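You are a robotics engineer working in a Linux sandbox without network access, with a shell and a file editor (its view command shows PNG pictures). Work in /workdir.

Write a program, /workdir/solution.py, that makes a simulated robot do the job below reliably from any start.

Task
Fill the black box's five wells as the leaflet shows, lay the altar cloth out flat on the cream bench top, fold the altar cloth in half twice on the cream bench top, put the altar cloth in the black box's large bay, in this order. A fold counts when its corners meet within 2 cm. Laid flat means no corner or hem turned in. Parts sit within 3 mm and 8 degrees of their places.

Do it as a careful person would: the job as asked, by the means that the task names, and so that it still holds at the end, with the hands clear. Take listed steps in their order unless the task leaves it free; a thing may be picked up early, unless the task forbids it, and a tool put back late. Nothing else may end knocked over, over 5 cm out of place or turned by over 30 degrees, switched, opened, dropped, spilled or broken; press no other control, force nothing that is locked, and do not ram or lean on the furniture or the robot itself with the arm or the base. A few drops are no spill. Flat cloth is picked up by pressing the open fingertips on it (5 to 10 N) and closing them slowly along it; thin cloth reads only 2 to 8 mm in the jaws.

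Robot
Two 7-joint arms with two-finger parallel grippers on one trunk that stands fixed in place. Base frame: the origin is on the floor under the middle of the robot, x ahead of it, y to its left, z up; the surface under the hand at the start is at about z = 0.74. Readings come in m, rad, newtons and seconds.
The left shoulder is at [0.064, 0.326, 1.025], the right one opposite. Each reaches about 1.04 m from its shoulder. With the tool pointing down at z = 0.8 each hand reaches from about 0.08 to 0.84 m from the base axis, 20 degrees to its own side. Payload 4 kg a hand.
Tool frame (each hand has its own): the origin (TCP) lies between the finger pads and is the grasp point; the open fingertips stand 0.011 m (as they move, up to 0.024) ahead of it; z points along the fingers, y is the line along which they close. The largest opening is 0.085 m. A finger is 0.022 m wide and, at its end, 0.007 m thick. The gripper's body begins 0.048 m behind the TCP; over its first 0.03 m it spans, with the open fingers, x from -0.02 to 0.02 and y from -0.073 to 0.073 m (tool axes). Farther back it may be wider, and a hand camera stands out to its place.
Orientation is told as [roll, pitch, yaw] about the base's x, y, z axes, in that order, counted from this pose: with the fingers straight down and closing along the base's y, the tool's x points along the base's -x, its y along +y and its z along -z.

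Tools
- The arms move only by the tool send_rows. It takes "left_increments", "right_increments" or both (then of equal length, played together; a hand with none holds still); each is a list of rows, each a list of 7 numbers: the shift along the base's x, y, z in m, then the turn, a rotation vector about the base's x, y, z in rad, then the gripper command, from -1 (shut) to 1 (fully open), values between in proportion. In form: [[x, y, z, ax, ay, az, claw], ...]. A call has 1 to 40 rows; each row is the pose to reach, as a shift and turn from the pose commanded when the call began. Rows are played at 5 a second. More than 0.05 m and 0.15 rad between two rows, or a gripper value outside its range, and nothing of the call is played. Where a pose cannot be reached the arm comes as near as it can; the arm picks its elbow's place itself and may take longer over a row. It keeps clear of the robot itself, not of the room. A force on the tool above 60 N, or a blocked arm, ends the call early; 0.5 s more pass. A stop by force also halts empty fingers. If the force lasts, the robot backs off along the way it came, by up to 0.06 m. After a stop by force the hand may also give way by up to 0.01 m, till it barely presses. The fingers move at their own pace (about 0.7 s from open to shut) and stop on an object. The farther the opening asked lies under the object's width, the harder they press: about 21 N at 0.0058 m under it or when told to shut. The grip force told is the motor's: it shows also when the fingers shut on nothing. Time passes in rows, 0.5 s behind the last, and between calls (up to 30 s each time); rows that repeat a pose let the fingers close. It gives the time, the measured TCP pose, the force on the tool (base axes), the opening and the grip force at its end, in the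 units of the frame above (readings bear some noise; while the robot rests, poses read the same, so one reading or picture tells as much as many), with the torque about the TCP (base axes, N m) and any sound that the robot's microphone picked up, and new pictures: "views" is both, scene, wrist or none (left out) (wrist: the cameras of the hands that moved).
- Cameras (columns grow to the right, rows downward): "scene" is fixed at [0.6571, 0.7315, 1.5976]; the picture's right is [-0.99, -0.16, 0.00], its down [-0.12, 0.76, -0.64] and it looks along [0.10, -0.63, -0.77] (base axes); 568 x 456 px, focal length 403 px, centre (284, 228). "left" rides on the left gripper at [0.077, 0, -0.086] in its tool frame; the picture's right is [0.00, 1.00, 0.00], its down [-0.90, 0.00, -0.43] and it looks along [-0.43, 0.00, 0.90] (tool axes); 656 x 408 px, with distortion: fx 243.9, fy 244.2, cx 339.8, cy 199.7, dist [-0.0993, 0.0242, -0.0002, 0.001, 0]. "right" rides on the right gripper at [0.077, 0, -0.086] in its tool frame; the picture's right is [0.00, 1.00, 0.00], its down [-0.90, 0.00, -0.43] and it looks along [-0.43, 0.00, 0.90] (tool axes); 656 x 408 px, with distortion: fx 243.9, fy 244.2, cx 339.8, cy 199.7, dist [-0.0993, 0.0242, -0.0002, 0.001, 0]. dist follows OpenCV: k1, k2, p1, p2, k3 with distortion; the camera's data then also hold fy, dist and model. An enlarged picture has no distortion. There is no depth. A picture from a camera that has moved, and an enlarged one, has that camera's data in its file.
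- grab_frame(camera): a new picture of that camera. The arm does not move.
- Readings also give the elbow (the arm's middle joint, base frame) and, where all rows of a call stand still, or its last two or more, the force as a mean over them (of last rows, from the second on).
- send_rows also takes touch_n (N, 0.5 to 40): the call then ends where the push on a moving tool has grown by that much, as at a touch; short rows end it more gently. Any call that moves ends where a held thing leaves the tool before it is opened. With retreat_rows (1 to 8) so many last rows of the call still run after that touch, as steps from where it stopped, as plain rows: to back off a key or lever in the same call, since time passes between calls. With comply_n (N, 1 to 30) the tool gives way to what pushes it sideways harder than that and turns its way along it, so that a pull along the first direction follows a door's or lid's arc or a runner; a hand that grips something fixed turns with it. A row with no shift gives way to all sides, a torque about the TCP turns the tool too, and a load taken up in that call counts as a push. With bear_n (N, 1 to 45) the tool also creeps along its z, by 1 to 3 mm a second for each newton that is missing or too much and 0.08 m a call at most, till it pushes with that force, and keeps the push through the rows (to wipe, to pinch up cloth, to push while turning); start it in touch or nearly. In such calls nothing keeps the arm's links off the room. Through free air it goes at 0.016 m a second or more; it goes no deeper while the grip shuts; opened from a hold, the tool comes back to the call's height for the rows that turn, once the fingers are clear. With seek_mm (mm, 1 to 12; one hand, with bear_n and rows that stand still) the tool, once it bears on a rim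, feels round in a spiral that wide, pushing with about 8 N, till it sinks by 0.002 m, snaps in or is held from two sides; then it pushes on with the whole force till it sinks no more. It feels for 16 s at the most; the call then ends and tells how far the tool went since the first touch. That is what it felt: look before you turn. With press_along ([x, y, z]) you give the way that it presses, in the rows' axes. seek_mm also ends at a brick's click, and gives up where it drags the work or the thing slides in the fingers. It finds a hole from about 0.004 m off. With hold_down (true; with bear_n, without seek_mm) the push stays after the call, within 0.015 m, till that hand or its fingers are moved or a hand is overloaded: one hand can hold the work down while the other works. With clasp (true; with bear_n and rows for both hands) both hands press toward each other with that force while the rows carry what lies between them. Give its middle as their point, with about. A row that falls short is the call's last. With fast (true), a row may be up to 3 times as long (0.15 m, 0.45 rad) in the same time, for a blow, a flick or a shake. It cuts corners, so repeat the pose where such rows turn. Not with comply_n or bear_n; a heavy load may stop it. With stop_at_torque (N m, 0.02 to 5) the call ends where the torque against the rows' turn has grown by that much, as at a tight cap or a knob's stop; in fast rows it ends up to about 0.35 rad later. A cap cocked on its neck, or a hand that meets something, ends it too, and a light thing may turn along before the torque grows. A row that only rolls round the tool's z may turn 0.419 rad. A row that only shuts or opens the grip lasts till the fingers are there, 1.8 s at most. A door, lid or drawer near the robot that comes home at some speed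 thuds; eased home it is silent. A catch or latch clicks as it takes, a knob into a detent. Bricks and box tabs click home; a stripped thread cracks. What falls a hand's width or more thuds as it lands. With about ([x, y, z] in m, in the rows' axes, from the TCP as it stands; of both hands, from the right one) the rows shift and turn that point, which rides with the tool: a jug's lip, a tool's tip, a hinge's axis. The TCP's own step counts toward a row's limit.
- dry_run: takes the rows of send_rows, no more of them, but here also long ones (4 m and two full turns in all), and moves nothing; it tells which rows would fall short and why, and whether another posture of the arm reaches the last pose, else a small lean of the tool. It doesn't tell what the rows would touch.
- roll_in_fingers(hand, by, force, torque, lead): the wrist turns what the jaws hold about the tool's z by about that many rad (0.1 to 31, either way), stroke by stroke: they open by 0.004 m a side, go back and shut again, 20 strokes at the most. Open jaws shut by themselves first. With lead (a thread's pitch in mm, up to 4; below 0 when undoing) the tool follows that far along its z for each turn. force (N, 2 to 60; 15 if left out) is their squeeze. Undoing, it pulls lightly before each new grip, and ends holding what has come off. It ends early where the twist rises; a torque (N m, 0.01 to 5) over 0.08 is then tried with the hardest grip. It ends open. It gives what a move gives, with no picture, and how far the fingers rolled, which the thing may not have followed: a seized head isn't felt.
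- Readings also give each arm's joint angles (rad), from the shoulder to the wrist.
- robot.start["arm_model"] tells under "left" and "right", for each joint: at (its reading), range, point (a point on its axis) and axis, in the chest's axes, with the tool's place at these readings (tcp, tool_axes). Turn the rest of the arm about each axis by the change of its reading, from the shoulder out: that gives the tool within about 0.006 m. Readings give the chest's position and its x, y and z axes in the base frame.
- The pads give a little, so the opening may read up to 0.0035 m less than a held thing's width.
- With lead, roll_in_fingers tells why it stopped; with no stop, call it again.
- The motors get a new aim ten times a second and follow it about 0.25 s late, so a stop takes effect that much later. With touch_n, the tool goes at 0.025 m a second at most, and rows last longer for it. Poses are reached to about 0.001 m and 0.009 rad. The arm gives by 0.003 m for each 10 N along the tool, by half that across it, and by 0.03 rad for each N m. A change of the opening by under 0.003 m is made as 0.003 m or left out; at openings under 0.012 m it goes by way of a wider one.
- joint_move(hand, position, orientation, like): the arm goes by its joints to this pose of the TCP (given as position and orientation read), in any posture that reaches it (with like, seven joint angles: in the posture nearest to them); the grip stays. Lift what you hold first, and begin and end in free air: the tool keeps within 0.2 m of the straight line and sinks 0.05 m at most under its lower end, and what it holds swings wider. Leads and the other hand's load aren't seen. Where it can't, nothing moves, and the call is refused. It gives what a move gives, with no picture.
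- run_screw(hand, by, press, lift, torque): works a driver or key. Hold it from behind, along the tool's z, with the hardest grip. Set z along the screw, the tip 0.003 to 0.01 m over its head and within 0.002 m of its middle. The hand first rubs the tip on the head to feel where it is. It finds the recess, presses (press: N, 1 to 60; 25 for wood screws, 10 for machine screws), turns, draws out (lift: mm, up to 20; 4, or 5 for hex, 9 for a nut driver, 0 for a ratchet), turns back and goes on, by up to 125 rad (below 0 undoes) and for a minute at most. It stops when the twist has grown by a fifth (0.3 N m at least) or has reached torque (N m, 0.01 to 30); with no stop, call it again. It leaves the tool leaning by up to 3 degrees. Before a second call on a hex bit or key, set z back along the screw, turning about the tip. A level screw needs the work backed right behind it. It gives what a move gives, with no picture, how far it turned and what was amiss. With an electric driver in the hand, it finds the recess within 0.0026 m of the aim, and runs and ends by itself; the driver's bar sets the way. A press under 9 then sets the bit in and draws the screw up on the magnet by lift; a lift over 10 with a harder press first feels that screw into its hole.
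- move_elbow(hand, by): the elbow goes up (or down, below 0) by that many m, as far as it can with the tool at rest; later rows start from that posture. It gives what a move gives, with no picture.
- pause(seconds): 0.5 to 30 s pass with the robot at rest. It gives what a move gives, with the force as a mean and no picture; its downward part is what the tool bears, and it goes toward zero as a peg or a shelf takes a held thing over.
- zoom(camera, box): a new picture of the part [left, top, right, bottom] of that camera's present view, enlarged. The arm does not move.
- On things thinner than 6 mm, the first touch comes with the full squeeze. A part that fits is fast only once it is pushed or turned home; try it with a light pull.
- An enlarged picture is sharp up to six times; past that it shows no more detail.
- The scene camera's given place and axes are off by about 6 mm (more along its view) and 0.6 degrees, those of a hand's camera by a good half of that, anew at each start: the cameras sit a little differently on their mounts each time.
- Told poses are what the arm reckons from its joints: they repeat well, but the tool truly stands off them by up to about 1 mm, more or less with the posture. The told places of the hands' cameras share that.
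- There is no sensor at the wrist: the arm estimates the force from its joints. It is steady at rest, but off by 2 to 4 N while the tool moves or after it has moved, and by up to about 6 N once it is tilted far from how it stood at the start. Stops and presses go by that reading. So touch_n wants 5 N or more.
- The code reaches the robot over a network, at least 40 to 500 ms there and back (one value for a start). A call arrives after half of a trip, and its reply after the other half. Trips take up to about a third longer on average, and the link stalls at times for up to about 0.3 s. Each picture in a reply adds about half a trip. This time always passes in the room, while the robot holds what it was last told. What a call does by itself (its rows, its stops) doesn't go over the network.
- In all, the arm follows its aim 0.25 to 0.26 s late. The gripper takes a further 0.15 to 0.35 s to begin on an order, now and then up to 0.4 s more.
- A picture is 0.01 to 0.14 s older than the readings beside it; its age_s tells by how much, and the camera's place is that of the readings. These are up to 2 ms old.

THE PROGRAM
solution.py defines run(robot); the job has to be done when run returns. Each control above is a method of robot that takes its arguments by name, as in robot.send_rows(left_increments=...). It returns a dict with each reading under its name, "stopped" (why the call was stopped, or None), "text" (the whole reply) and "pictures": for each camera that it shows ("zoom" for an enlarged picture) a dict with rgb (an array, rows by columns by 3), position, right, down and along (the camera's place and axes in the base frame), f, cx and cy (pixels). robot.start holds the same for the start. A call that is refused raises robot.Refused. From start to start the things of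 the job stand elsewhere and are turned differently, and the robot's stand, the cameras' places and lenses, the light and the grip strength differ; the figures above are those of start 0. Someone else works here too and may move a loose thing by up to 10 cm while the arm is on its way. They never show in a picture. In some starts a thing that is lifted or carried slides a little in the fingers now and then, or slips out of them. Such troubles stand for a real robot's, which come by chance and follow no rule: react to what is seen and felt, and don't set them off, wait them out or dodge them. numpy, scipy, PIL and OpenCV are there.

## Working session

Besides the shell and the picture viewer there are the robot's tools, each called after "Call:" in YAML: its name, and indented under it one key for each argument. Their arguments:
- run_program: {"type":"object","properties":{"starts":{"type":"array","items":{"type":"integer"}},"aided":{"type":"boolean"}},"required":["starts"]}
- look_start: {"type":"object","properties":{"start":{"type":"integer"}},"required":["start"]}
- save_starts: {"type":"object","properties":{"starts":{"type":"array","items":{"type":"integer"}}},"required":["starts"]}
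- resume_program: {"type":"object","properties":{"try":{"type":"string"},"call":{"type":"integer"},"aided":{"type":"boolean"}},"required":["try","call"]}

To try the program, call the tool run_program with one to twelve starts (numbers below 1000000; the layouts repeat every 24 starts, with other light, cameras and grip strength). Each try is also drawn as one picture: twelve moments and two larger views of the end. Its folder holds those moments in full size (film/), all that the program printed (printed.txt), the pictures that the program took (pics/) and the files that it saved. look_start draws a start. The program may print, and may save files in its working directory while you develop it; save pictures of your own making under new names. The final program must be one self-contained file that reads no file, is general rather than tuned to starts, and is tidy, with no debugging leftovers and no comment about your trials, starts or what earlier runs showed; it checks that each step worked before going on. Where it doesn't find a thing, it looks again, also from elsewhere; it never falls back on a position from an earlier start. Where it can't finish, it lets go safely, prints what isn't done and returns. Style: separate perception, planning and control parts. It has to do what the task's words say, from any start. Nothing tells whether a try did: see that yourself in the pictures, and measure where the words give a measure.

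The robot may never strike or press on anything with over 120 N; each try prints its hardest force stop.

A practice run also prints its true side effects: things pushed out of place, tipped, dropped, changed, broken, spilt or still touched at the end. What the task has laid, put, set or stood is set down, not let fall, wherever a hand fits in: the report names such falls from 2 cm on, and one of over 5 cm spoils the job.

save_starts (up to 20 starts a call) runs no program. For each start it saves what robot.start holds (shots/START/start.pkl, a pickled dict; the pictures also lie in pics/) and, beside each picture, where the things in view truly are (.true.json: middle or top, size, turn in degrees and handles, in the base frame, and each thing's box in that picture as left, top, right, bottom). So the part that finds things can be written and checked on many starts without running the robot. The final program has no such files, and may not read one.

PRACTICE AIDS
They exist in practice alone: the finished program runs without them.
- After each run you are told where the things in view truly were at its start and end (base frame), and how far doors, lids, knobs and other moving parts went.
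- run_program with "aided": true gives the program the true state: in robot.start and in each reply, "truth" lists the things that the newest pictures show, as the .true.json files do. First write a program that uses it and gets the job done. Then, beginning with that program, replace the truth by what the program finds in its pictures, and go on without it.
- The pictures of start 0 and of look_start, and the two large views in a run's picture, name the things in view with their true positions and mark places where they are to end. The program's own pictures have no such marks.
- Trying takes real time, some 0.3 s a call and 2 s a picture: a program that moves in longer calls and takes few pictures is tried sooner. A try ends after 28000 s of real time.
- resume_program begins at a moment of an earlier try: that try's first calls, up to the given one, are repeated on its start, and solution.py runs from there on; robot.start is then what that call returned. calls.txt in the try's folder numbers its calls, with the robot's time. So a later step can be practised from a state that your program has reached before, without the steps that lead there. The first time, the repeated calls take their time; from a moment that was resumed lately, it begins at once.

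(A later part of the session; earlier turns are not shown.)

```bash
cd /workdir; cat src/a_head* src/d_view* src/e2_*
```

```text
"""Altar kit: fill the five wells, lay the cloth flat, fold it twice and put it in the bay."""
import functools
import itertools
from dataclasses import dataclass

import cv2
import numpy as np
from scipy.optimize import least_squares
from scipy.spatial.transform import Rotation

PI = np.pi
UP = np.array([0.0, 0.0, 1.0])
HANDS = ("left", "right")
BENCH_Z = 0.74
FULL_OPEN = 0.085


class Failed(Exception):
    """A step cannot be finished."""


# ======================================================================================
# Geometry
# ======================================================================================

def turn(vector):
    return cv2.Rodrigues(np.array(vector, float))[0]


def heading(angle):
    return np.array([np.cos(angle), np.sin(angle), 0.0])


def bearing(vector):
    return float(np.arctan2(vector[1], vector[0]))


def wrap(angle, period=2 * PI):
    return (angle + period / 2) % period - period / 2


def unit(vector):
    return np.asarray(vector, float) / np.linalg.norm(vector)


def at_height(point, z):
    return np.array([point[0], point[1], z])


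def span(a, b):
    """Horizontal distance."""
    return float(np.hypot(a[0] - b[0], a[1] - b[1]))


@dataclass
class Frame:
    """A level frame: a point, and the bearing of its first axis."""
    origin: np.ndarray
    yaw: float

    def point(self, ahead, left, z):
        return at_height(self.origin + ahead * heading(self.yaw) + left * heading(self.yaw + PI / 2), z)

    def local(self, points):
        """(ahead, left) of these points."""
        return (np.asarray(points) - self.origin) @ np.column_stack([heading(self.yaw), heading(self.yaw + PI / 2)])

    def grid(self, aheads, lefts, z):
        return (at_height(self.origin, z) + np.asarray(aheads)[:, None, None] * heading(self.yaw)
                + np.asarray(lefts)[None, :, None] * heading(self.yaw + PI / 2))


TOOL_DOWN = np.diag([-1.0, 1.0, -1.0])


def tool(facing, lean=0.0, side=0.0):
    """Tool axes with the camera on the side `facing`. The fingers swing from straight down
    toward that side by `lean`, and then about the level facing axis toward its left by `side`."""
    return turn(UP * facing) @ turn([side, 0, 0]) @ turn([0, -lean, 0]) @ turn(UP * PI) @ TOOL_DOWN


def swing_and_facing(axes):
    """Split tool axes into the least swing from straight down and the facing before it."""
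    normal = np.array([axes[1, 2], -axes[0, 2], 0.0])
    size = np.linalg.norm(normal)
    swing = normal / size * np.arctan2(size, -axes[2, 2]) if size > 1e-9 else np.zeros(3)
    return swing, bearing(turn(-swing) @ axes[:, 0])


# ======================================================================================
# Perception: pictures and cameras
# ======================================================================================

# Colours as bounds on (log red/green, log blue/green, brightness), all relative to the bench top.
COLOURS = {
    "bench": ((-0.07, 0.07), (-0.09, 0.09), (0.55, 9)),
    "ground": ((-0.09, 0.12), (-0.16, 0.14), (0.3, 9)),
    "dark": ((-0.3, 0.3), (-0.2, 0.45), (0, 0.4)),
    "cap": ((-0.3, 0.15), (0.04, 0.4), (0, 0.42)),
    "red": ((0.55, 9), (-0.5, 0.5), (0.12, 9)),
    "yellow": ((-0.2, 0.26), (-9, -0.62), (0.18, 9)),
    "green": ((-9, -0.14), (-0.6, 0.1), (0.12, 9)),
    "cork": ((0.16, 0.5), (-1.2, -0.34), (0.18, 9)),
    "pink": ((0.09, 0.5), (-0.04, 0.3), (0.25, 9)),
    "blue": ((-9, -0.03), (0.42, 9), (0.15, 9)),
    "print": ((0.1, 0.9), (-9, 9), (0.12, 9)),
    "purple": ((0.12, 0.9), (0.4, 9), (0.12, 9)),
}


def bench_colour(rgb):
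    """The colour of the lit bench top in a picture that shows much of it."""
    rgb = np.asarray(rgb)[::4, ::4].reshape(-1, 3).astype(float)
    red, green, blue = rgb.T
    pale = rgb[(blue > 0.6 * red) & (blue < 0.99 * red) & (green > 0.8 * red) & (green > 90)]
    if len(pale) < 200:
        return np.array([215.0, 205.0, 180.0])
    return np.median(pale[pale[:, 1] >= np.percentile(pale[:, 1], 55)], axis=0)


def shades(rgb, white):
    logs = np.log((rgb.astype(np.float32) + 4) / (white + 4).astype(np.float32))
    return logs[..., 0] - logs[..., 1], logs[..., 2] - logs[..., 1], np.exp(logs.max(-1))


def coloured(shade, *names):
    return np.any([np.all([(low < part) & (part < high) for part, (low, high) in zip(shade, COLOURS[name])], 0)
                   for name in names], 0)


def disc(radius):
    return cv2.getStructuringElement(cv2.MORPH_ELLIPSE, (2 * int(radius) + 1,) * 2)


def tidied(mask, specks, holes):
    """The mask without specks and holes up to these radii."""
    mask = cv2.morphologyEx(mask.astype(np.uint8), cv2.MORPH_OPEN, disc(specks))
    return cv2.morphologyEx(mask, cv2.MORPH_CLOSE, disc(holes)) > 0


def blobs(mask, least=1):
    """The mask's connected pieces as arrays of (column, row), the largest first."""
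    count, labels, stats, _ = cv2.connectedComponentsWithStats(mask.astype(np.uint8))
    pieces = []
    for label in sorted(range(1, count), key=lambda k: -stats[k, 4]):
        left, top, width, height, area = stats[label]
        if area >= least:
            pieces.append(np.argwhere(labels[top:top + height, left:left + width] == label)[:, ::-1] + [left, top])
    return pieces


class View:
    """A picture with its camera. `mount` corrects the told pose: a shift and a turn in camera axes."""

    def __init__(self, picture, mount=np.zeros(6), white=None):
        self.picture, self.white = picture, white
        self.rgb = np.asarray(picture["rgb"])
        told = Rotation.from_matrix(np.column_stack([picture[k] for k in ("right", "down", "along")])).as_matrix()
        self.origin = np.array(picture["position"], float) + told @ mount[:3]
        self.axes = told @ turn(mount[3:])
        self.focal = np.array([picture["f"], picture.get("fy", picture["f"])], float)
        self.centre = np.array([picture["cx"], picture["cy"]], float) - 0.5
        self.dist = np.array(picture.get("dist", np.zeros(5)), float)
        self.size = np.array(self.rgb.shape[1::-1])

    def project(self, points):
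        local = (np.asarray(points, float) - self.origin) @ self.axes
        flat = local[..., :2] / np.maximum(local[..., 2:], 1e-3)
        x, y = flat[..., 0], flat[..., 1]
        k1, k2, p1, p2, k3 = self.dist
        r2 = np.minimum(x * x + y * y, 4.0)
        gain = 1 + r2 * (k1 + r2 * (k2 + r2 * k3))
        bent = np.stack([x * gain + 2 * p1 * x * y + p2 * (r2 + 2 * x * x),
                         y * gain + 2 * p2 * x * y + p1 * (r2 + 2 * y * y)], -1)
        return bent * self.focal + self.centre

    def rays(self, pixels):
        pixels = np.asarray(pixels, float)
        bent = ((pixels - self.centre) / self.focal).reshape(-1, 1, 2)
        flat = cv2.undistortPointsIter(bent, np.eye(3), self.dist, None, None, (cv2.TERM_CRITERIA_COUNT, 20, 0))
        rays = np.c_[flat[:, 0], np.ones(len(flat))] @ self.axes.T
        return (rays / np.linalg.norm(rays, axis=1, keepdims=True)).reshape(*pixels.shape[:-1], 3)

    def on_level(self, pixels, z):
        """Where the pixels' rays meet the level plane at height z."""
        rays = self.rays(pixels)
        return self.origin + rays * (z - self.origin[2]) / np.minimum(rays[..., 2:], -1e-3)

    def inside(self, pixels, margin=2):
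        return np.all((pixels >= margin) & (pixels <= self.size - 1 - margin), axis=-1)

    def sample(self, image, pixels):
        """The image's values at these pixels, which come as a two-dimensional array of them."""
        pixels = pixels.astype(np.float32)
        return cv2.remap(image, pixels[..., 0], pixels[..., 1], cv2.INTER_LINEAR)

    def pixel_size(self, point):
        return float((point - self.origin) @ self.axes[:, 2]) / self.focal[0]

    def shade(self):
        return shades(cv2.GaussianBlur(self.rgb.astype(np.float32), (0, 0), 0.8), self.white)

    def mask(self, *names):
        return coloured(self.shade, *names)


# ======================================================================================
# Perception: the cloth
# ======================================================================================

CLOTH_SIDE = 0.316
OUTLINE_STEP = 0.002


@dataclass
class Corner:
    """A pointed place of the cloth's outline, the bearing of its bisector, and how much it looks like a true corner."""
    point: np.ndarray
    inward: float
    merit: float


@dataclass
class Outline:
    """The cloth's outline, counter-clockwise in even steps, and which of its points are no hidden stretch."""
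    points: np.ndarray
    sure: np.ndarray

    @property
    def area(self):
        return cv2.contourArea(self.points[:, :2].astype(np.float32))

    @property
    def middle(self):
        moments = cv2.moments(self.points[:, :2].astype(np.float32))
        return np.array([moments["m10"] / moments["m00"], moments["m01"] / moments["m00"], self.points[0, 2]])

    def chords(self, length):
        """From each point, the vectors to the points this far on and this far back."""
        count = round(length / OUTLINE_STEP)
        return np.roll(self.points, -count, 0) - self.points, np.roll(self.points, count, 0) - self.points

    def angles(self, length):
        on, back = self.chords(length)
        return (np.arctan2(back[:, 1], back[:, 0]) - np.arctan2(on[:, 1], on[:, 0])) % (2 * PI)

    def corners(self):
        """The pointed places, in their order round the outline."""
        fine, coarse, (on, back) = self.angles(0.01), self.angles(0.034), self.chords(0.034)
        sharpness, corners = fine + self.angles(0.02), []
        for index in np.flatnonzero((fine < 2.15) & (coarse < 2.2)):
            near = np.arange(index - 10, index + 11) % len(fine)
            if sharpness[index] == sharpness[near].min() and self.sure[near[4:-4]].mean() > 0.8:
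                blunt, rounded = coarse[index] - PI / 2, fine[index] - min(coarse[index], PI / 2)
                merit = 1 - max(0.8 * blunt, -0.3 * blunt) - 1.2 * max(rounded - 0.25, 0)
                corners.append(Corner(self.points[index], bearing(unit(on[index]) + unit(back[index])), merit))
        return [corner for corner in corners if corner.merit > 0]

    def quad(self):
        """The corners of the four-sided figure that the outline is nearest to, counter-clockwise."""
        quad = np.c_[cv2.boxPoints(cv2.minAreaRect((self.points[:, :2] * 1000).astype(np.float32))) / 1000,
                     np.full(4, self.points[0, 2])]
        for reach in (0.03, 0.012):
            refined = []
            for before, corner, after in zip(np.roll(quad, 1, 0), quad, np.roll(quad, -1, 0)):
                normals, offsets = [], []
                for other in (before, after):
                    side = Frame(corner, bearing(other - corner))
                    along, off = side.local(self.points).T
                    used = self.sure & (along > 0.016) & (along < 0.085) & (np.abs(off) < reach)
                    slope, offset = np.polyfit(along[used], off[used], 1) if used.sum() > 12 else (0.0, 0.0)
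                    normals.append(heading(side.yaw + PI / 2 + np.arctan(slope))[:2])
                    offsets.append(normals[-1] @ side.point(0, offset, 0)[:2])
                refined.append(at_height(np.linalg.lstsq(np.array(normals), offsets, rcond=None)[0], corner[2]))
            quad = np.array(refined)
        return quad

    def departure(self, quad):
        """How far the outline strays from the four-sided figure at the worst."""
        figure = quad[:, :2].astype(np.float32)
        return max(abs(cv2.pointPolygonTest(figure, (float(x), float(y)), True)) for x, y, _ in self.points)


def sides_of(quad):
    return np.linalg.norm(np.roll(quad, -1, 0) - quad, axis=1)


def find_cloth(view, z=BENCH_Z + 0.002):
    """The outline of the purple cloth with its gold print, as it lies at this height; or None."""
    purple = tidied(view.mask("purple"), 1, 0)
    pieces = blobs(purple, 300)
    if not pieces:
        return None
    size = view.pixel_size(view.on_level(pieces[0].mean(0), z))
    hull = cv2.morphologyEx(purple.astype(np.uint8), cv2.MORPH_CLOSE, disc(0.02 / size)) > 0
    cloth = tidied(purple | (hull & view.mask("print", "dark")), 0, max(2, 0.004 / size))
    pixels = max(cv2.findContours(cloth.astype(np.uint8), cv2.RETR_EXTERNAL, cv2.CHAIN_APPROX_NONE)[0],
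                 key=cv2.contourArea)[:, 0].astype(float)
    pixels = np.mean([np.roll(pixels, shift, 0) for shift in range(-1, 2)], 0)
    points = view.on_level(pixels, z)
    if cv2.contourArea(points[:, :2].astype(np.float32), oriented=True) < 0:
        points = points[::-1]
    lengths = np.r_[0, np.cumsum(np.linalg.norm(np.diff(points, axis=0), axis=1))]
    marks = np.arange(0, lengths[-1], OUTLINE_STEP)
    outline = Outline(np.column_stack([np.interp(marks, lengths, column) for column in points.T]), None)
    if not 0.005 < outline.area < 0.13:
        return None
    on, back = outline.chords(0.006)
    beside = view.project(outline.points + np.cross(on - back, UP) * max(0.4, 4 * size / 0.012))
    outline.sure = view.inside(beside) & (view.sample(view.mask("ground").astype(np.float32), beside[None])[0] > 0.5)
    return outline


def lies_flat(outline):
    """Whether the outline is the cloth's whole square, with no corner or hem turned in."""
    quad = outline.quad()
    tips = np.linalg.norm(outline.points[:, None] - quad, axis=-1).min(0)
    return (outline.area > 0.94 * CLOTH_SIDE ** 2 and sides_of(quad).min() > 0.95 * CLOTH_SIDE
            and tips.max() < 0.008 and outline.departure(quad) < 0.009 and outline.sure.mean() > 0.85)
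```

```bash
cd /workdir; cat src/f2_*
```

```text
# ======================================================================================
# Planning: the cloth
# ======================================================================================

TOUCH_Z = 0.765     # of the TCP when the fingertips stand on the bench
HELD_BELOW = 0.018  # from the TCP down to the pinched cloth
TIGHT, ROOMY = 0.004, 0.02  # reach to spare for a move to be made now, and for one that is only foreseen
CORNER_INSET, CORNER_LEAN, TAUT_SPAN, WIPE_INSET = 0.035, 0.35, 0.245, 0.028


@dataclass(frozen=True)
class Sweep:
    """How hanging cloth is laid down. Each waypoint gives the held line's distance from where it ends, its height,
    the hands' tilt toward the trailing cloth and how much more they may swing for reach. The cloth then covers
    `width`, from `lead` before the held line to `trail` behind it."""
    waypoints: tuple
    lead: float
    trail: float
    width: float


SPREAD = Sweep(((0.32, 1.075, 0.5, 1.0), (0.29, 1.035, 0.5, 1.0), (0.16, 0.915, 0.4, 0.8), (0.05, 0.805, 0.15, 0.4),
                (0.0, 0.771, 0.0, 0.3)), 0.025, 0.291, 0.316)
FIRST_FOLD = Sweep(((0.19, 0.935, 0.0, 0.5), (0.175, 0.905, 0.0, 0.5), (0.12, 0.845, 0.0, 0.4), (0.05, 0.795, 0.0, 0.3),
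                    (0.0, 0.772, 0.0, 0.2)), 0.0, 0.158, 0.316)
SECOND_FOLD = Sweep(((0.24, 0.92, 0.0, 0.4), (0.23, 0.90, 0.3, 0.4), (0.13, 0.87, 0.3, 0.3), (0.0, 0.783, 0.3, 0.2)),
                    0.0, 0.155, 0.158)
STOW = Sweep(((0.16, 0.955, 0.0, 0.5), (0.16, 0.909, 0.3, 0.4), (0.12, 0.879, 0.3, 0.3), (0.05, 0.824, 0.3, 0.2),
              (0.0, 0.784, 0.3, 0.1)), 0.015, 0.14, 0.158)


def tipped(way, angle):
    """The turn that swings downward fingers toward this bearing."""
    return turn(-angle * heading(way + PI / 2))


def hands_apart(poses):
    """Whether the two hands and their forearms keep clear of each other, uncrossed."""
    if len(poses) < 2:
        return True
    balls = []
    for hand in HANDS:
        at, axes = poses[hand]
        wrist = at - WRIST_TO_TCP * axes[:, 2]
        forearm = forearm_way(wrist - SHOULDER[hand])
        balls.append(np.array([wrist - back * forearm for back in np.linspace(0, FOREARM, 6)]
                              + [at - back * axes[:, 2] for back in (0.05, 0.12, 0.18, 0.24)] + [at + axes @ CAMERA_SEAT]))
    radii = np.array([0.065] * 6 + [0.05, 0.05, 0.055, 0.055, 0.03])
    gaps = np.linalg.norm(balls[0][:, None] - balls[1], axis=-1) - radii[:, None] - radii
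    return gaps.min() > 0 and balls[0][0, 1] > balls[1][0, 1] - 0.04


@dataclass
class Pinch:
    """Where the fingers gather a ridge of cloth, the bearing of the ridge on the camera's side and the lean along it."""
    point: np.ndarray
    facing: float
    lean: float

    def pose(self, z=TOUCH_Z):
        return at_height(self.point, z), tool(self.facing, self.lean)


def pinches_along(hand, point, ridge, leans, margin):
    """The pinches in reach whose fingers lean along the ridge by these angles; the camera stays on the upper side."""
    options = [Pinch(point, wrap(ridge + flip), lean * np.cos(flip)) for lean in leans for flip in (0.0, PI)]
    return [pinch for pinch in options if pinch.lean > -0.2 and reaches(hand, *pinch.pose(), margin)]


@dataclass
class Hold:
    """The pinches {hand: Pinch} that hold the cloth, and a frame on their line that heads the way it is to trail."""
    pinches: dict
    line: Frame

    def poses(self, line, z, tilt, slack, margin):
        """The hands' poses with the held line brought to `line` at this height, or None."""
        poses = {}
        for hand, pinch in self.pinches.items():
            point = line.point(*self.line.local(pinch.point), z - HELD_BELOW)
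            held = -HELD_BELOW * pinch.pose()[1][2]
            axes = tipped(line.yaw, tilt) @ tool(pinch.facing + line.yaw - self.line.yaw, pinch.lean)
            swings = (tipped(bearing(point - SHOULDER[hand]), swing) @ axes for swing in np.arange(0, slack + 0.01, 0.1))
            poses[hand] = next(((point - swung @ held, swung) for swung in swings
                                if spare_reach(hand, point - swung @ held, swung) > margin), None)
            if not poses[hand]:
                return None
        return poses if hands_apart(poses) else None

    def route(self, goal, sweep, margin):
        """The hands' poses from the lift on until the cloth is laid with its held line on `goal`, or None."""
        back, top, tilt, slack = sweep.waypoints[0]
        swing, hang = wrap(goal.yaw - self.line.yaw), goal.point(back, 0, 0)
        stations = [(Frame((1 - share) * self.line.origin + share * hang, self.line.yaw + share * swing),
                     top, share * tilt, slack) for share in np.linspace(0, 1, 2 + int(abs(swing) / 0.35))[:-1]]
        stations += [(Frame(goal.point(back, 0, 0), goal.yaw), *rest) for back, *rest in sweep.waypoints]
        route = []
        for station in reversed(stations):
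            route.insert(0, self.poses(*station, margin))
            if not route[0]:
                return None
        return route


def footprint(goal, sweep, trail=None):
    """The laid cloth's corners, counter-clockwise from the left end of the held side."""
    lead, trail, half = -sweep.lead, trail or sweep.trail, sweep.width / 2
    return np.array([goal.point(*corner, BENCH_Z) for corner in ((lead, half), (lead, -half), (trail, -half), (trail, half))])


class Layout:
    """Plans where on the bench the cloth is worked, so that each later step stays in reach."""

    def __init__(self, bench, box, box_hand):
        self.bench, self.box, self.box_hand = bench, box, box_hand

    def is_free(self, quad):
        """Whether the four-sided patch lies on the bench's front half, with room for the hands beside the box."""
        rim = np.vstack([np.linspace(a, b, 8) for a, b in zip(quad, np.roll(quad, 1, 0))])
        wells = np.array([well_of(self.box, part) for part in PARTS])
        aheads = self.bench.local(rim)[:, 0]
        return (0.012 < aheads.min() and aheads.max() < 0.38 and box_clearance(self.box, rim).min() > 0.04
                and np.linalg.norm(rim[:, None] - wells, axis=-1).min() > 0.11)

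    def goals(self, hold, sweep):
        """Free places for the held line, those first that need little turning and lie before the robot."""
        options = []
        for quarter, ahead, left in itertools.product(range(4), (0.02, 0.05, 0.1), np.arange(-0.6, 0.61, 0.03)):
            way, depth = self.bench.yaw + quarter * PI / 2, sweep.lead + sweep.trail
            middle = self.bench.point(ahead + (sweep.width if quarter % 2 else depth) / 2, left, BENCH_Z)
            cost = abs(middle[1]) + 2 * ahead + 0.1 * abs(wrap(way - hold.line.yaw))
            options.append((cost, Frame(middle + (sweep.lead - depth / 2) * heading(way), way)))
        for _, goal in sorted(options, key=lambda option: option[0]):
            if self.is_free(footprint(goal, sweep, max(sweep.trail, sweep.waypoints[1][0]))):
                yield goal

    def lay(self, hold, sweep, margin, then=None):
        """A goal and the route that lays the held cloth there; `then` must be possible with its footprint."""
        for goal in self.goals(hold, sweep):
            route = hold.route(goal, sweep, margin)
            if route and (not then or then(footprint(goal, sweep))):
                return goal, route
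        return None

    # ---- spreading

    @staticmethod
    def corner_pinches(hand, corner):
        point = corner.point + CORNER_INSET * heading(corner.inward)
        return [pinch for askew in (0.0, 0.5, -0.5) for pinch in
                pinches_along(hand, point, corner.inward + askew, (CORNER_LEAN, 0.1, 0.6, -0.35, -0.6), TIGHT)]

    @staticmethod
    def squared(pinches, corners, width):
        """The hold on two corners, counter-clockwise {hand: Corner}, as it is once their edge is this wide."""
        first, second = (pinches[hand].point for hand in corners)
        line, square = Frame((first + second) / 2, bearing(second - first) + PI / 2), {}
        for (hand, corner), side in zip(corners.items(), (1, -1)):
            flipped = np.cos(pinches[hand].facing - corner.inward) < 0
            square[hand] = Pinch(line.point(0, side * width / 2, 0), line.yaw - side * PI / 4 + PI * flipped,
                                 0.0 if flipped else CORNER_LEAN)
        return Hold(square, line)

    def spread(self, first, second):
        """Which hand takes which of two neighbouring corners, and how: ({hand: Corner}, {hand: Pinch}) or None."""
        for hands in sorted(itertools.permutations(HANDS), key=lambda hands: (second.point - first.point)[1] * OUTWARD[hands[0]]):
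            corners = dict(zip(hands, (first, second)))
            for pair in itertools.product(*(self.corner_pinches(hand, corners[hand])[:4] for hand in hands)):
                pinches = dict(zip(hands, pair))
                hold = self.squared(pinches, corners, TAUT_SPAN)
                if (hands_apart({hand: pinch.pose() for hand, pinch in pinches.items()})
                        and all(turns_freely(hand, pinches[hand], hold.pinches[hand]) for hand in hands)
                        and hold.poses(hold.line, 0.86, 0.0, 0.6, TIGHT) and self.lay_flat(hold)):
                    return corners, pinches
        return None

    def choose_pair(self, outline, attempt):
        """The most promising spread. Later attempts draw lots between close ones, so that none repeats for ever."""
        corners, lots = [corner for corner in outline.corners() if corner.merit > 0.5], np.random.default_rng(attempt)
        pairs = [(first, second) for first, second in zip(corners, corners[1:] + corners[:1])
                 if 0.19 < span(first.point, second.point) < CLOTH_SIDE + 0.015 and outline.area > 0.4 * CLOTH_SIDE ** 2]
        pairs.sort(key=lambda pair: -pair[0].merit - pair[1].merit - 0.1 * attempt * lots.random()
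                   - 0.2 * np.sin(self.bench.yaw - bearing(pair[1].point - pair[0].point)))
        return next(filter(None, itertools.starmap(self.spread, pairs)), None)

    @staticmethod
    def wipe(hand, corner, goal):
        """The poses that slide the corner under the fingertips until it lies like the goal, or None."""
        ends = [end.point + WIPE_INSET * heading(end.inward) for end in (corner, goal)]
        swing, poses = np.clip(wrap(goal.inward - corner.inward), -1.2, 1.2), []
        for share in np.linspace(0, 1, 4):
            at = at_height((1 - share) * ends[0] + share * ends[1], TOUCH_Z)
            away, facing = bearing(at - SHOULDER[hand]), bearing(ends[0] - SHOULDER[hand]) + (share - 0.5) * swing
            leaning = (tipped(away, lean) @ tool(facing) for lean in (0.2, 0.35, 0.5, 0.65))
            poses.append(next(((at, axes) for axes in leaning if reaches(hand, at, axes, TIGHT)), None))
        return poses if all(poses) else None

    def wipes(self, moves):
        """Hands for the first of these moves (corner, goal) that one can make, and for a second along with it."""
        options = [(hand, self.wipe(hand, *move), move[0]) for move in moves
                   for hand in sorted(HANDS, key=lambda hand: -OUTWARD[hand] * (move[1].point - moves[0][1].point)[1]
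                                      + 0.01 * span(move[1].point, SHOULDER[hand]))]
        options = [option for option in options if option[1]]
        for first, second in itertools.combinations(options, 2):
            if first[2] is options[0][2] and first[2] is not second[2] and first[0] != second[0] and all(
                    hands_apart({first[0]: one, second[0]: other}) for one, other in zip(first[1], second[1])):
                return {first[0]: first[1], second[0]: second[1]}
        return {options[0][0]: options[0][1]} if options else None

    def draw_out(self, outline, corner):
        """The wipe that draws one corner out of the heap, along the bench and clear of its edge."""
        side = np.sign(self.bench.local(corner.point)[1] - self.bench.local(outline.middle)[1])
        for length in (0.3, 0.25, 0.2):
            goal = self.bench.point(0.16, self.bench.local(outline.middle)[1] + side * length, BENCH_Z)
            if self.is_free(np.array([goal, outline.middle])):
                wipes = self.wipes([(corner, Corner(goal, bearing(outline.middle - goal), 1.0))])
                if wipes:
                    return wipes
        return None

    def square_up(self, corners):
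        """The wipes that bring four corners, counter-clockwise, toward a square that can be folded."""
        points = np.array([corner.point for corner in corners])
        near = self.bench.local(points.mean(0))[1]
        for left in sorted(np.arange(-0.6, 0.61, 0.03), key=lambda left: abs(left - near)):
            square = footprint(Frame(self.bench.point(0.03 + SPREAD.lead, left, 0), self.bench.yaw), SPREAD)
            if self.is_free(square) and self.first_fold(square, ROOMY):
                square = min((np.roll(square, k, 0) for k in range(4)), key=lambda goal: ((goal - points) ** 2).sum())
                outward = (square - square.mean(0)) / span(square[0], square.mean(0))
                gains = ((square - points) * outward).sum(1) + 0.3 * np.linalg.norm(square - points, axis=1)
                return self.wipes([(corners[k], Corner(square[k] + 0.006 * outward[k], bearing(-outward[k]), 1.0))
                                   for k in np.argsort(-gains) if gains[k] > -0.01 or gains[k] == gains.max()])
        return None

    def lay_flat(self, hold):
        return self.lay(hold, SPREAD, TIGHT, lambda quad: self.first_fold(quad, ROOMY))

    # ---- folding

    def holds_across(self, ends, insets, leans, margin):
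        """The two-hand holds on the line between these ends; each hand's leans count inward."""
        way = bearing(ends[1] - ends[0])
        for hands in sorted(itertools.permutations(HANDS), key=lambda hands: np.sin(way) * OUTWARD[hands[0]]):
            options = [pinches_along(hand, end + inset * heading(inward), inward, choice, margin)[:2]
                       for hand, end, inset, inward, choice in zip(hands, ends, insets, (way, way + PI), leans)]
            for pair in itertools.product(*options):
                if hands_apart({hand: pinch.pose() for hand, pinch in zip(hands, pair)}):
                    for side in (1, -1):
                        yield Hold(dict(zip(hands, pair)), Frame((ends[0] + ends[1]) / 2, way + side * PI / 2))

    def first_fold(self, quad, margin):
        """The hold, goal and route that fold the flat cloth, or None."""
        middles, leans = (quad + np.roll(quad, -1, 0)) / 2, (0.35, 0.15, 0.55, -0.1, -0.35)
        holds = [hold for k in (0, 1) for hold in self.holds_across(middles[k::2], (0.026, 0.026), (leans, leans), margin)]
        for hold in sorted(holds, key=lambda hold: -np.cos(hold.line.yaw - self.bench.yaw)):
            plan = self.lay(hold, FIRST_FOLD, margin, lambda quad: self.second_fold(quad, ROOMY))
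            if plan:
                return hold, *plan
        return None

    def second_fold(self, quad, margin):
        """The same for the halved cloth, whose crease runs between its first two corners. The crease's hand comes first."""
        ends = (quad[0] + quad[1]) / 2, (quad[2] + quad[3]) / 2
        for hold in self.holds_across(ends, (0.018, 0.02), ((0.5, 0.6), (0.08, 0.3, -0.15)), margin):
            plan = self.lay(hold, SECOND_FOLD, margin, lambda quad: self.stow(quad, ROOMY))
            if plan:
                return hold, *plan
        return None

    def stow(self, quad, margin):
        """The hold on the last crease, between the first two corners, and the goal and route into the bay; or None."""
        hand, way = self.box_hand, bearing(quad[1] - quad[0]) + PI / 2
        point = (quad[0] + quad[1]) / 2 + 0.032 * heading(way)
        for pinch in pinches_along(hand, point, way + PI / 2, (0.0, 0.3, -0.3, 0.55, -0.55), margin + 0.03):
            hold = Hold({hand: pinch}, Frame(point, way))
            plan = self.into_bay(hold, margin)
            if plan:
                return hold, *plan
        return None

    def into_bay(self, hold, margin):
        """The cloth never leads toward the wells, where the hand would meet the parts."""
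        ways = self.box.yaw + np.array([0.0, PI / 2, -PI / 2])
        for way in sorted(ways, key=lambda way: abs(wrap(way - hold.line.yaw))):
            goal = Frame(self.box.origin - (STOW.trail - STOW.lead) / 2 * heading(way), way)
            route = hold.route(goal, STOW, margin)
            if route:
                return goal, route
        return None


def turns_freely(hand, before, after):
    """Whether the wrist gets from one pinch's facing to the other's the short way round."""
    return abs(free_facing(hand, *before.pose(), before.facing) - free_facing(hand, *after.pose(), after.facing)) < PI
```

```bash
cd /workdir; cat src/i_* src/z_dev*
```

```text
# ======================================================================================
# Control: the cloth
# ======================================================================================

PINCH_OPEN, WIPE_OPEN, HELD_OPENING = 0.042, 0.013, 0.0008
OVER_CLOTH = 0.85


class Cloth:
    """Lays the cloth flat, folds it twice and puts it in the bay."""

    def __init__(self, arms, eyes, wells, lead):
        self.arms, self.eyes, self.wells = arms, eyes, wells
        self.bench, self.place = wells.bench, lead

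    @property
    def layout(self):
        return Layout(self.bench, self.wells.box, self.wells.hand)

    # ---- looking

    def bring(self, poses, height, opening=FULL_OPEN):
        """Bring these open hands to their poses by way of this height, and the other hand out of their way."""
        arms = self.arms

        def path(hand):
            here = arms.place(hand)
            return [Step(at_height(here, max(here[2], height))), Step(*poses.get(hand, rest_pose(hand)), opening)]

        return (arms.move({hand: path(hand) for hand in HANDS})
                or all(arms.move({hand: path(hand)}) for hand in sorted(HANDS, key=lambda hand: hand in poses)))

    def look_down(self, target, distance, z, precise):
        """The outline as the nearer hand sees it, or the hand with the calibrated camera if it is to be precise."""
        hands = [self.wells.hand] if precise else sorted(HANDS, key=lambda hand: span(target, SHOULDER[hand]))
        for hand in hands:
            facings = self.bench.yaw, bearing(target - SHOULDER[hand])
            pose = viewpoint(hand, target, distance, facings, ahead=0.25)
            if pose:
                self.bring({hand: pose}, OVER_PARTS)
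                outline = find_cloth(self.eyes.look(hand, rebalance=True), z)
                return outline and find_cloth(self.eyes.close_up(hand, outline.points, 0.025), z)
        return None

    def survey(self, precise, distance=0.48, z=BENCH_Z + 0.002):
        """The cloth's outline, seen whole from above."""
        others = [self.bench.point(0.18, left, BENCH_Z) for left in (0.25, 0.0, 0.5, -0.3)]
        for target in others if self.place is None else [self.place, *others]:
            for _ in range(3):
                outline = self.look_down(at_height(target, BENCH_Z), distance, z, precise)
                if not outline:
                    break
                self.place = outline.middle
                log("survey", self.place, "area", outline.area / CLOTH_SIDE ** 2, "sure", outline.sure.mean())  # DEV
                if outline.sure.mean() > 0.93 or span(target, self.place) < 0.03 and distance >= 0.48:
                    return outline
                target, distance = self.place, 0.48
        raise Failed("the cloth was not found")

    # ---- handling

    def hover(self, pinches):
        return self.bring({hand: pinch.pose(OVER_CLOTH) for hand, pinch in pinches.items()}, OVER_CLOTH)

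    def holds(self, hands):
        return all(self.arms.opening(hand) > HELD_OPENING for hand in hands)

    def press(self, poses, opening):
        """Set the open fingertips on the cloth."""
        arms = self.arms
        if not arms.move({hand: [Step(at_height(at, 0.81), axes, opening), Step(at_height(at, 0.773))]
                          for hand, (at, axes) in poses.items()}):
            return False
        arms.move({hand: [Step(at_height(at, 0.755))] for hand, (at, _) in poses.items()}, touch_n=6)
        return True

    def ease(self, hands, rise=0.01):
        self.arms.move({hand: [Step(self.arms.place(hand) + rise * UP, rows=2), Step()] for hand in hands})

    def pinch(self, pinches, force):
        """Gather a ridge of cloth in each of these hands. True if all of them hold one."""
        if not self.press({hand: pinch.pose() for hand, pinch in pinches.items()}, PINCH_OPEN):
            return False
        self.arms.move({hand: [Step(rows=4), Step(opening=0.0, rows=4), Step()] for hand in pinches},
                       bear_n=force, press_along=[0, 0, -1])
        log("pinch", {h: (self.arms.place(h) - p.pose()[0]).round(4).tolist() + [self.arms.opening(h), self.arms.force(h)[2]] for h, p in pinches.items()})  # DEV
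        self.ease(pinches)
        log("pinched", [self.arms.opening(h) for h in pinches]); show(self.arms)  # DEV
        return self.holds(pinches)

    def follow(self, route, speed=0.03):
        """Play a route of poses. True if the cloth is still held at its end."""
        paths = {hand: [Step(*poses[hand]) for poses in route] for hand in route[0]}
        return self.arms.move(paths, speed=speed) and self.holds(paths)

    def release(self, hands, opening=0.032):
        arms = self.arms
        arms.move({hand: [Step(opening=opening), Step(rows=2), Step(arms.place(hand) - 0.07 * arms.axes(hand)[:, 2])]
                   for hand in hands})
        show(arms, "released")  # DEV

    def lay(self, goal, route, sweep):
        """Lift the held cloth, lay it down along the route and let go."""
        count = len(sweep.waypoints) - 1
        laid = self.follow(route[:-count], 0.04)
        show(self.arms, "hang"); DEBUG and [self.eyes.look(h) for h in route[0]]  # DEV
        laid = laid and self.follow(route[-count:])
        show(self.arms, "laid"); DEBUG and [self.eyes.look(h) for h in route[0]]  # DEV
        self.place = footprint(goal, sweep).mean(0)
        return laid

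    def let_go(self):
        """Bring whatever the hands hold down to the bench, and open them."""
        arms = self.arms
        holding = [hand for hand in HANDS if arms.asked[hand] < 0.01]
        for hand in sorted(holding, key=lambda hand: self.holds([hand])):
            here = arms.place(hand)
            if self.holds([hand]) and here[2] > 0.79:
                ahead, left = self.bench.local(here)
                spot = self.bench.point(np.clip(ahead - 0.7 * (here[2] - TOUCH_Z), 0.05, 0.25), left, 0.78)
                arms.go(hand, Step(at_height(spot, 0.82)), speed=0.03)
                arms.go(hand, Step(spot), touch_n=8)
                self.place = arms.place(hand)
            self.release([hand], PINCH_OPEN)

    # ---- laying flat

    def take_corner(self, hand, corner, pinch):
        """Look at the corner again from close by and pinch it. Returns the corner and pinch as they were, or None."""
        for attempt in range(3):
            if attempt:
                self.arms.travel(hand, *pinch.pose(OVER_CLOTH), OVER_CLOTH, FULL_OPEN)
            outline = find_cloth(self.eyes.look(hand))
            seen = max(outline.corners() if outline else [], default=None,
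                       key=lambda other: other.merit - 15 * span(other.point, corner.point))
            log("corner", hand, corner, seen)  # DEV
            if not seen or span(seen.point, corner.point) > 0.04:
                return None
            swing = np.clip(wrap(seen.inward - corner.inward), -0.4, 0.4)
            options = [Pinch(seen.point + CORNER_INSET * heading(seen.inward), pinch.facing + share * swing, pinch.lean)
                       for share in (1, 0)]
            pinch = next((option for option in options if reaches(hand, *option.pose(), 0)), None)
            if not pinch:
                return None
            if self.pinch({hand: pinch}, 9):
                return seen, pinch
            self.release([hand], PINCH_OPEN)
            corner = seen
        return None

    def spread(self, corners, pinches):
        """Take two neighbouring corners, draw their edge taut, let the cloth hang and lay it out."""
        arms = self.arms
        if not self.hover(pinches):
            return
        for hand in sorted(corners, key=lambda hand: corners[hand].merit):
            taken = self.take_corner(hand, corners[hand], pinches[hand])
            if not taken:
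                return
            corners[hand], pinches[hand] = taken
        width = span(*(pinch.point for pinch in pinches.values()))
        slack, taut = (Layout.squared(pinches, corners, size) for size in (min(width, 0.2), TAUT_SPAN))
        route = [hold.poses(hold.line, 0.86, 0.0, 0.6, 0) for hold in (slack, taut)]
        if not (all(route) and self.follow(route[:1])):
            return
        arms.move({hand: [Step(*pose)] for hand, pose in route[1].items()}, touch_n=7)
        width = TAUT_SPAN - sum(span(arms.place(hand), pose[0]) for hand, pose in route[1].items())
        log("stretched", width, [arms.force(h) for h in HANDS], [arms.opening(h) for h in HANDS]); show(arms)  # DEV
        plan = self.holds(HANDS) and self.layout.lay_flat(Layout.squared(pinches, corners, width))
        if plan and self.lay(*plan, SPREAD):
            self.release(HANDS, PINCH_OPEN)

    def wipe(self, wipes):
        """Slide corners over the bench under the fingertips."""
        arms, starts = self.arms, {hand: poses[0] for hand, poses in wipes.items()}
        log("wipe", {h: (p[0][0][:2].round(3).tolist(), p[-1][0][:2].round(3).tolist()) for h, p in wipes.items()})  # DEV
        if (self.bring({hand: (at_height(at, OVER_CLOTH), axes) for hand, (at, axes) in starts.items()}, OVER_CLOTH, WIPE_OPEN)
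                and self.press(starts, WIPE_OPEN)):
            arms.move({hand: [Step(rows=3)] + [Step(at_height(at, arms.place(hand)[2]), axes) for at, axes in poses[1:]]
                       for hand, poses in wipes.items()}, speed=0.02, bear_n=7, press_along=[0, 0, -1])
            log("wiped", {h: (arms.place(h) - p[-1][0]).round(4).tolist() + arms.force(h).tolist() for h, p in wipes.items()}); show(arms)  # DEV
            self.place = self.place + np.mean([poses[-1][0] - poses[0][0] for poses in wipes.values()], 0) / 2

    def lay_flat(self):
        """Returns the cloth's outline once it lies flat where it can be folded."""
        area = 0.0
        for attempt in range(12):
            outline = self.survey(precise=area > 0.6)
            if area <= 0.6 and lies_flat(outline):
                outline = self.survey(precise=True)
            area, layout = outline.area / CLOTH_SIDE ** 2, self.layout
            log("flat?", lies_flat(outline), sides_of(outline.quad()), outline.departure(outline.quad()), [(c.point[:2].round(3).tolist(), round(c.inward, 2), round(c.merit, 2)) for c in outline.corners()]); show(self.arms)  # DEV
            if lies_flat(outline) and layout.first_fold(outline.quad(), TIGHT):
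                return outline
            best = sorted(outline.corners(), key=lambda corner: -corner.merit)[:4]
            corners = [corner for corner in outline.corners() if any(corner.merit == other.merit for other in best)]
            if area < 0.42:
                self.wipe(layout.draw_out(outline, best[0]))
            else:
                self.wipe(layout.square_up(corners))
        raise Failed("the cloth would not lie flat")
import time as _time, pickle as _pickle
_T0=_time.time(); _ARMS=[None]
def log(*a):
    t=_ARMS[0].reading['time_s'] if _ARMS[0] else 0
    print('[%5.1f]'%t,*[np.round(x,4).tolist() if isinstance(x,(np.ndarray,float)) else x for x in a],flush=True)
def tr(A,name='altar cloth'):
    return {t['name']:t for t in A.reading.get('truth',[])}.get(name)
def show(A,tag=''):
    t=tr(A)
    if not t: log(tag,'no cloth truth'); return
    c=np.array(t['own_corners']); g=[(i,j,np.linalg.norm(c[i]-c[j])) for i in range(4) for j in range(i+1,4)]
    log(tag,'open',t['lies_open'],'top',t['top_z'],' '.join('(%.3f %.3f %.3f)'%tuple(p) for p in c),' '.join('%d%d:%.0f'%(i,j,1000*d) for i,j,d in g)); return c
def tell(A,part,pose=None,facing=0):
    t=tr(A,part.name)
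    if not t: return ''
    if pose is None: return 'TRUE %s tilt %s yaw %s z %s'%(t['centre'],t.get('tilt'),t['yaw'],t['foot_top_z'])
    return 'TRUE d %s dz %.4f tilt %s'%(Frame(pose.foot,facing).local(np.array(t['centre'])).round(4).tolist(),t['foot_top_z'][0]-pose.foot[2],t.get('tilt'))
def boot(robot):
    r=robot.pause(seconds=0.5); g=lambda h:1.0 if r[h+'_opening']>0.08 else -1.0 if r[h+'_opening']<0.01 else r[h+'_opening']/0.0425-1
    robot.start=robot.send_rows(left_increments=[[0,0,0,0,0,0,g('left')]],right_increments=[[0,0,0,0,0,0,g('right')]],views='wrist')
    A=Arms(robot); _ARMS[0]=A; E=Eyes(robot,A); t=tr(A,'cream bench top'); yaw=wrap(np.radians(t['yaw']),PI)
    top=np.array(t.get('top',t.get('centre'))); return A,E,Frame(heading(yaw)*(top@heading(yaw)-0.36),yaw)
DEBUG=False
def boot2(robot,lead=None):
    A,E,bench=boot(robot); W=Wells(A,E,bench); W.seated=set(PARTS); W.prepare()
    t=tr(A); return A,E,W,Cloth(A,E,W,np.array(t['centre']) if t else None)
MOUNTS={(0.77,-0.38):[0.0026, -0.0038, -0.0004, 0.002, -0.0033, -0.0024]}
def boot3(robot):
    A,E,bench=boot(robot); W=Wells(A,E,bench); W.seated=set(PARTS)
    T={t['name']:t for t in robot.grab_frame(camera='scene')['truth']}; bx=T['altar kit box']; by=np.radians(bx['yaw'])
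    W.box=Frame(at_height(np.array(bx['centre'])-0.026*heading(by),0.745),by)
    E.mount['right']=np.array(MOUNTS[min(MOUNTS,key=lambda k:span(k,bx['centre']))])
    return A,E,W,Cloth(A,E,W,np.array(T['altar cloth']['centre']))
```

```bash
cd /workdir; cat src/c_control* src/g_eyes*
```

```text
# ======================================================================================
# Control: the arms
# ======================================================================================


@dataclass
class Step:
    """A waypoint of one hand. What is None stays as it is."""
    at: object = None
    axes: object = None
    opening: object = None
    rows: int = 1


class Arms:
    """Moves the hands through absolute poses and keeps the latest readings."""

    def __init__(self, robot):
        self.robot = robot
        self.reading = robot.start
        self.asked = {hand: FULL_OPEN if self.opening(hand) > 0.08 else 0.0 if self.opening(hand) < 0.01
                      else self.opening(hand) for hand in HANDS}

    def place(self, hand):
        return np.array(self.reading[hand + "_position"], float)

    def axes(self, hand):
        return Rotation.from_euler("xyz", self.reading[hand + "_orientation"]).as_matrix() @ TOOL_DOWN

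    def opening(self, hand):
        return self.reading[hand + "_opening"]

    def force(self, hand):
        return np.array(self.reading[hand + "_contact_force"], float)

    def _poses(self, paths, speed, spin):
        """One pose for each row and hand. The hands pass their waypoints together, and each
        wrist turns the way that stays clear of its last joint's end."""
        now, poses = {}, {hand: [] for hand in paths}
        for hand in paths:
            swing, facing = swing_and_facing(self.axes(hand))
            now[hand] = np.r_[self.place(hand), swing, free_facing(hand, self.place(hand), self.axes(hand), facing),
                              self.asked[hand]]
        for steps in itertools.zip_longest(*paths.values(), fillvalue=Step()):
            goal, count = {}, 1
            for hand, step in zip(paths, steps):
                new = now[hand].copy()
                if step.at is not None:
                    new[:3] = step.at
                if step.axes is not None:
                    new[3:6], facing = swing_and_facing(step.axes)
                    new[6] = free_facing(hand, new[:3], step.axes, facing)
                if step.opening is not None:
                    new[7] = step.opening
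                change = new - now[hand]
                angle = np.linalg.norm(change[3:6] + UP * change[6]) * (1 + 0.4 * np.linalg.norm(new[3:6]))
                count = max(count, step.rows, int(np.ceil(np.linalg.norm(change[:3]) / speed - 1e-6)),
                            int(np.ceil(angle / spin - 1e-6)))
                goal[hand] = new
            for hand in paths:
                for state in np.linspace(now[hand], goal[hand], count + 1)[1:]:
                    poses[hand].append((state[:3], turn(state[3:6]) @ tool(state[6]), state[7]))
            now = goal
        return poses

    @staticmethod
    def _rows(poses, place, axes):
        return [[*map(float, at - place), *map(float, Rotation.from_matrix(to @ axes.T).as_rotvec()),
                 float(np.clip(2 * opening / FULL_OPEN - 1, -1, 1))] for at, to, opening in poses]

    def move(self, paths, speed=0.048, spin=0.14, **options):
        """Play the waypoints {hand: [Step]}. True if nothing stopped the call or fell short."""
        poses = self._poses(paths, speed, spin)
        base = {hand: (self.place(hand), self.axes(hand)) for hand in paths}
        total = len(next(iter(poses.values())))
        for first in range(0, total, 40):
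            part = {hand: poses[hand][first:first + 40] for hand in paths}
            rows = {hand + "_increments": self._rows(part[hand], *base[hand]) for hand in paths}
            self.reading = self.robot.send_rows(**rows, **options)
            if self.reading["stopped"] or "out of reach" in self.reading["text"]:
                "changed by as much" in (self.reading["stopped"] or "") or log("stop", self.reading["stopped"], [l for l in self.reading["text"].split("\n") if "reach" in l])  # DEV
                return False
            for hand in paths:
                base[hand], self.asked[hand] = part[hand][-1][:2], part[hand][-1][2]
        return True

    def go(self, hand, *steps, **options):
        return self.move({hand: list(steps)}, **options)

    def travel(self, hand, at, axes, height, opening=None):
        """Go to the pose by way of this height, or higher where either end lies higher."""
        here, steps = self.place(hand), []
        if here[2] < height - 0.005:
            steps.append(Step(at_height(here, height)))
        steps.append(Step(at_height(at, max(at[2], height)), axes, opening))
        if at[2] < height:
            steps.append(Step(at))
        return self.go(hand, *steps)

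    def settle(self, hand, at, axes):
        """Take out what is left between the measured pose and the wanted one."""
        for _ in range(2):
            slant = np.linalg.norm(Rotation.from_matrix(axes @ self.axes(hand).T).as_rotvec())
            if np.linalg.norm(self.place(hand) - at) > 0.0004 or slant > 0.006:
                self.go(hand, Step(at, axes))

    def reset_posture(self, hand, at, axes):
        """Go by the joints into the elbow-up posture with the wrist mid-range."""
        angles = Rotation.from_matrix(axes @ TOOL_DOWN).as_euler("xyz")
        self.reading = self.robot.joint_move(hand=hand, position=list(map(float, at)),
                                             orientation=list(map(float, angles)), like=easy_posture(hand, at))

    def wait(self, seconds):
        self.reading = self.robot.pause(seconds=seconds)


class Eyes:
    """Takes pictures with the hands' cameras and keeps what is known about these."""

    def __init__(self, robot, arms):
        self.robot, self.arms = robot, arms
        self.mount = {hand: np.zeros(6) for hand in HANDS}
        self.lens = {hand: robot.start["pictures"][hand] for hand in HANDS}
        self.white = {hand: bench_colour(self.lens[hand]["rgb"]) for hand in HANDS}
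        self.seat = {}
        for hand in HANDS:
            view, axes = View(self.lens[hand]), arms.axes(hand)
            self.seat[hand] = axes.T @ (view.origin - arms.place(hand)), axes.T @ view.axes

    def view(self, hand, picture):
        return View(picture, self.mount[hand], self.white[hand])

    def expected(self, hand):
        """The camera as it stands now, without a new picture."""
        shift, axes = (self.arms.axes(hand) @ part for part in self.seat[hand])
        return self.view(hand, {**self.lens[hand], "position": self.arms.place(hand) + shift,
                                "right": axes[:, 0], "down": axes[:, 1], "along": axes[:, 2]})

    def look(self, hand, rebalance=False):
        """A new picture. With `rebalance` the bench top in it sets the camera's white."""
        picture = self.robot.grab_frame(camera=hand)["pictures"][hand]
        if rebalance:
            self.white[hand] = bench_colour(picture["rgb"])
        return self.view(hand, picture)

    def close_up(self, hand, points, margin):
        """An enlarged picture that holds these points with a margin in metres round them."""
        camera = self.expected(hand)
        points = np.reshape(points, (-1, 3))
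        pixels, margin = camera.project(points), margin / camera.pixel_size(points.mean(0))
        low, high = pixels.min(0) - margin, pixels.max(0) + margin
        half = min(max(np.max((high - low) / camera.size), 1 / 6), 1) * camera.size / 2
        middle = np.clip((low + high) / 2, half, camera.size - half)
        box = [int(v) for v in (*(middle - half), *(middle + half))]
        return self.view(hand, self.robot.zoom(camera=hand, box=box)["pictures"]["zoom"])
```

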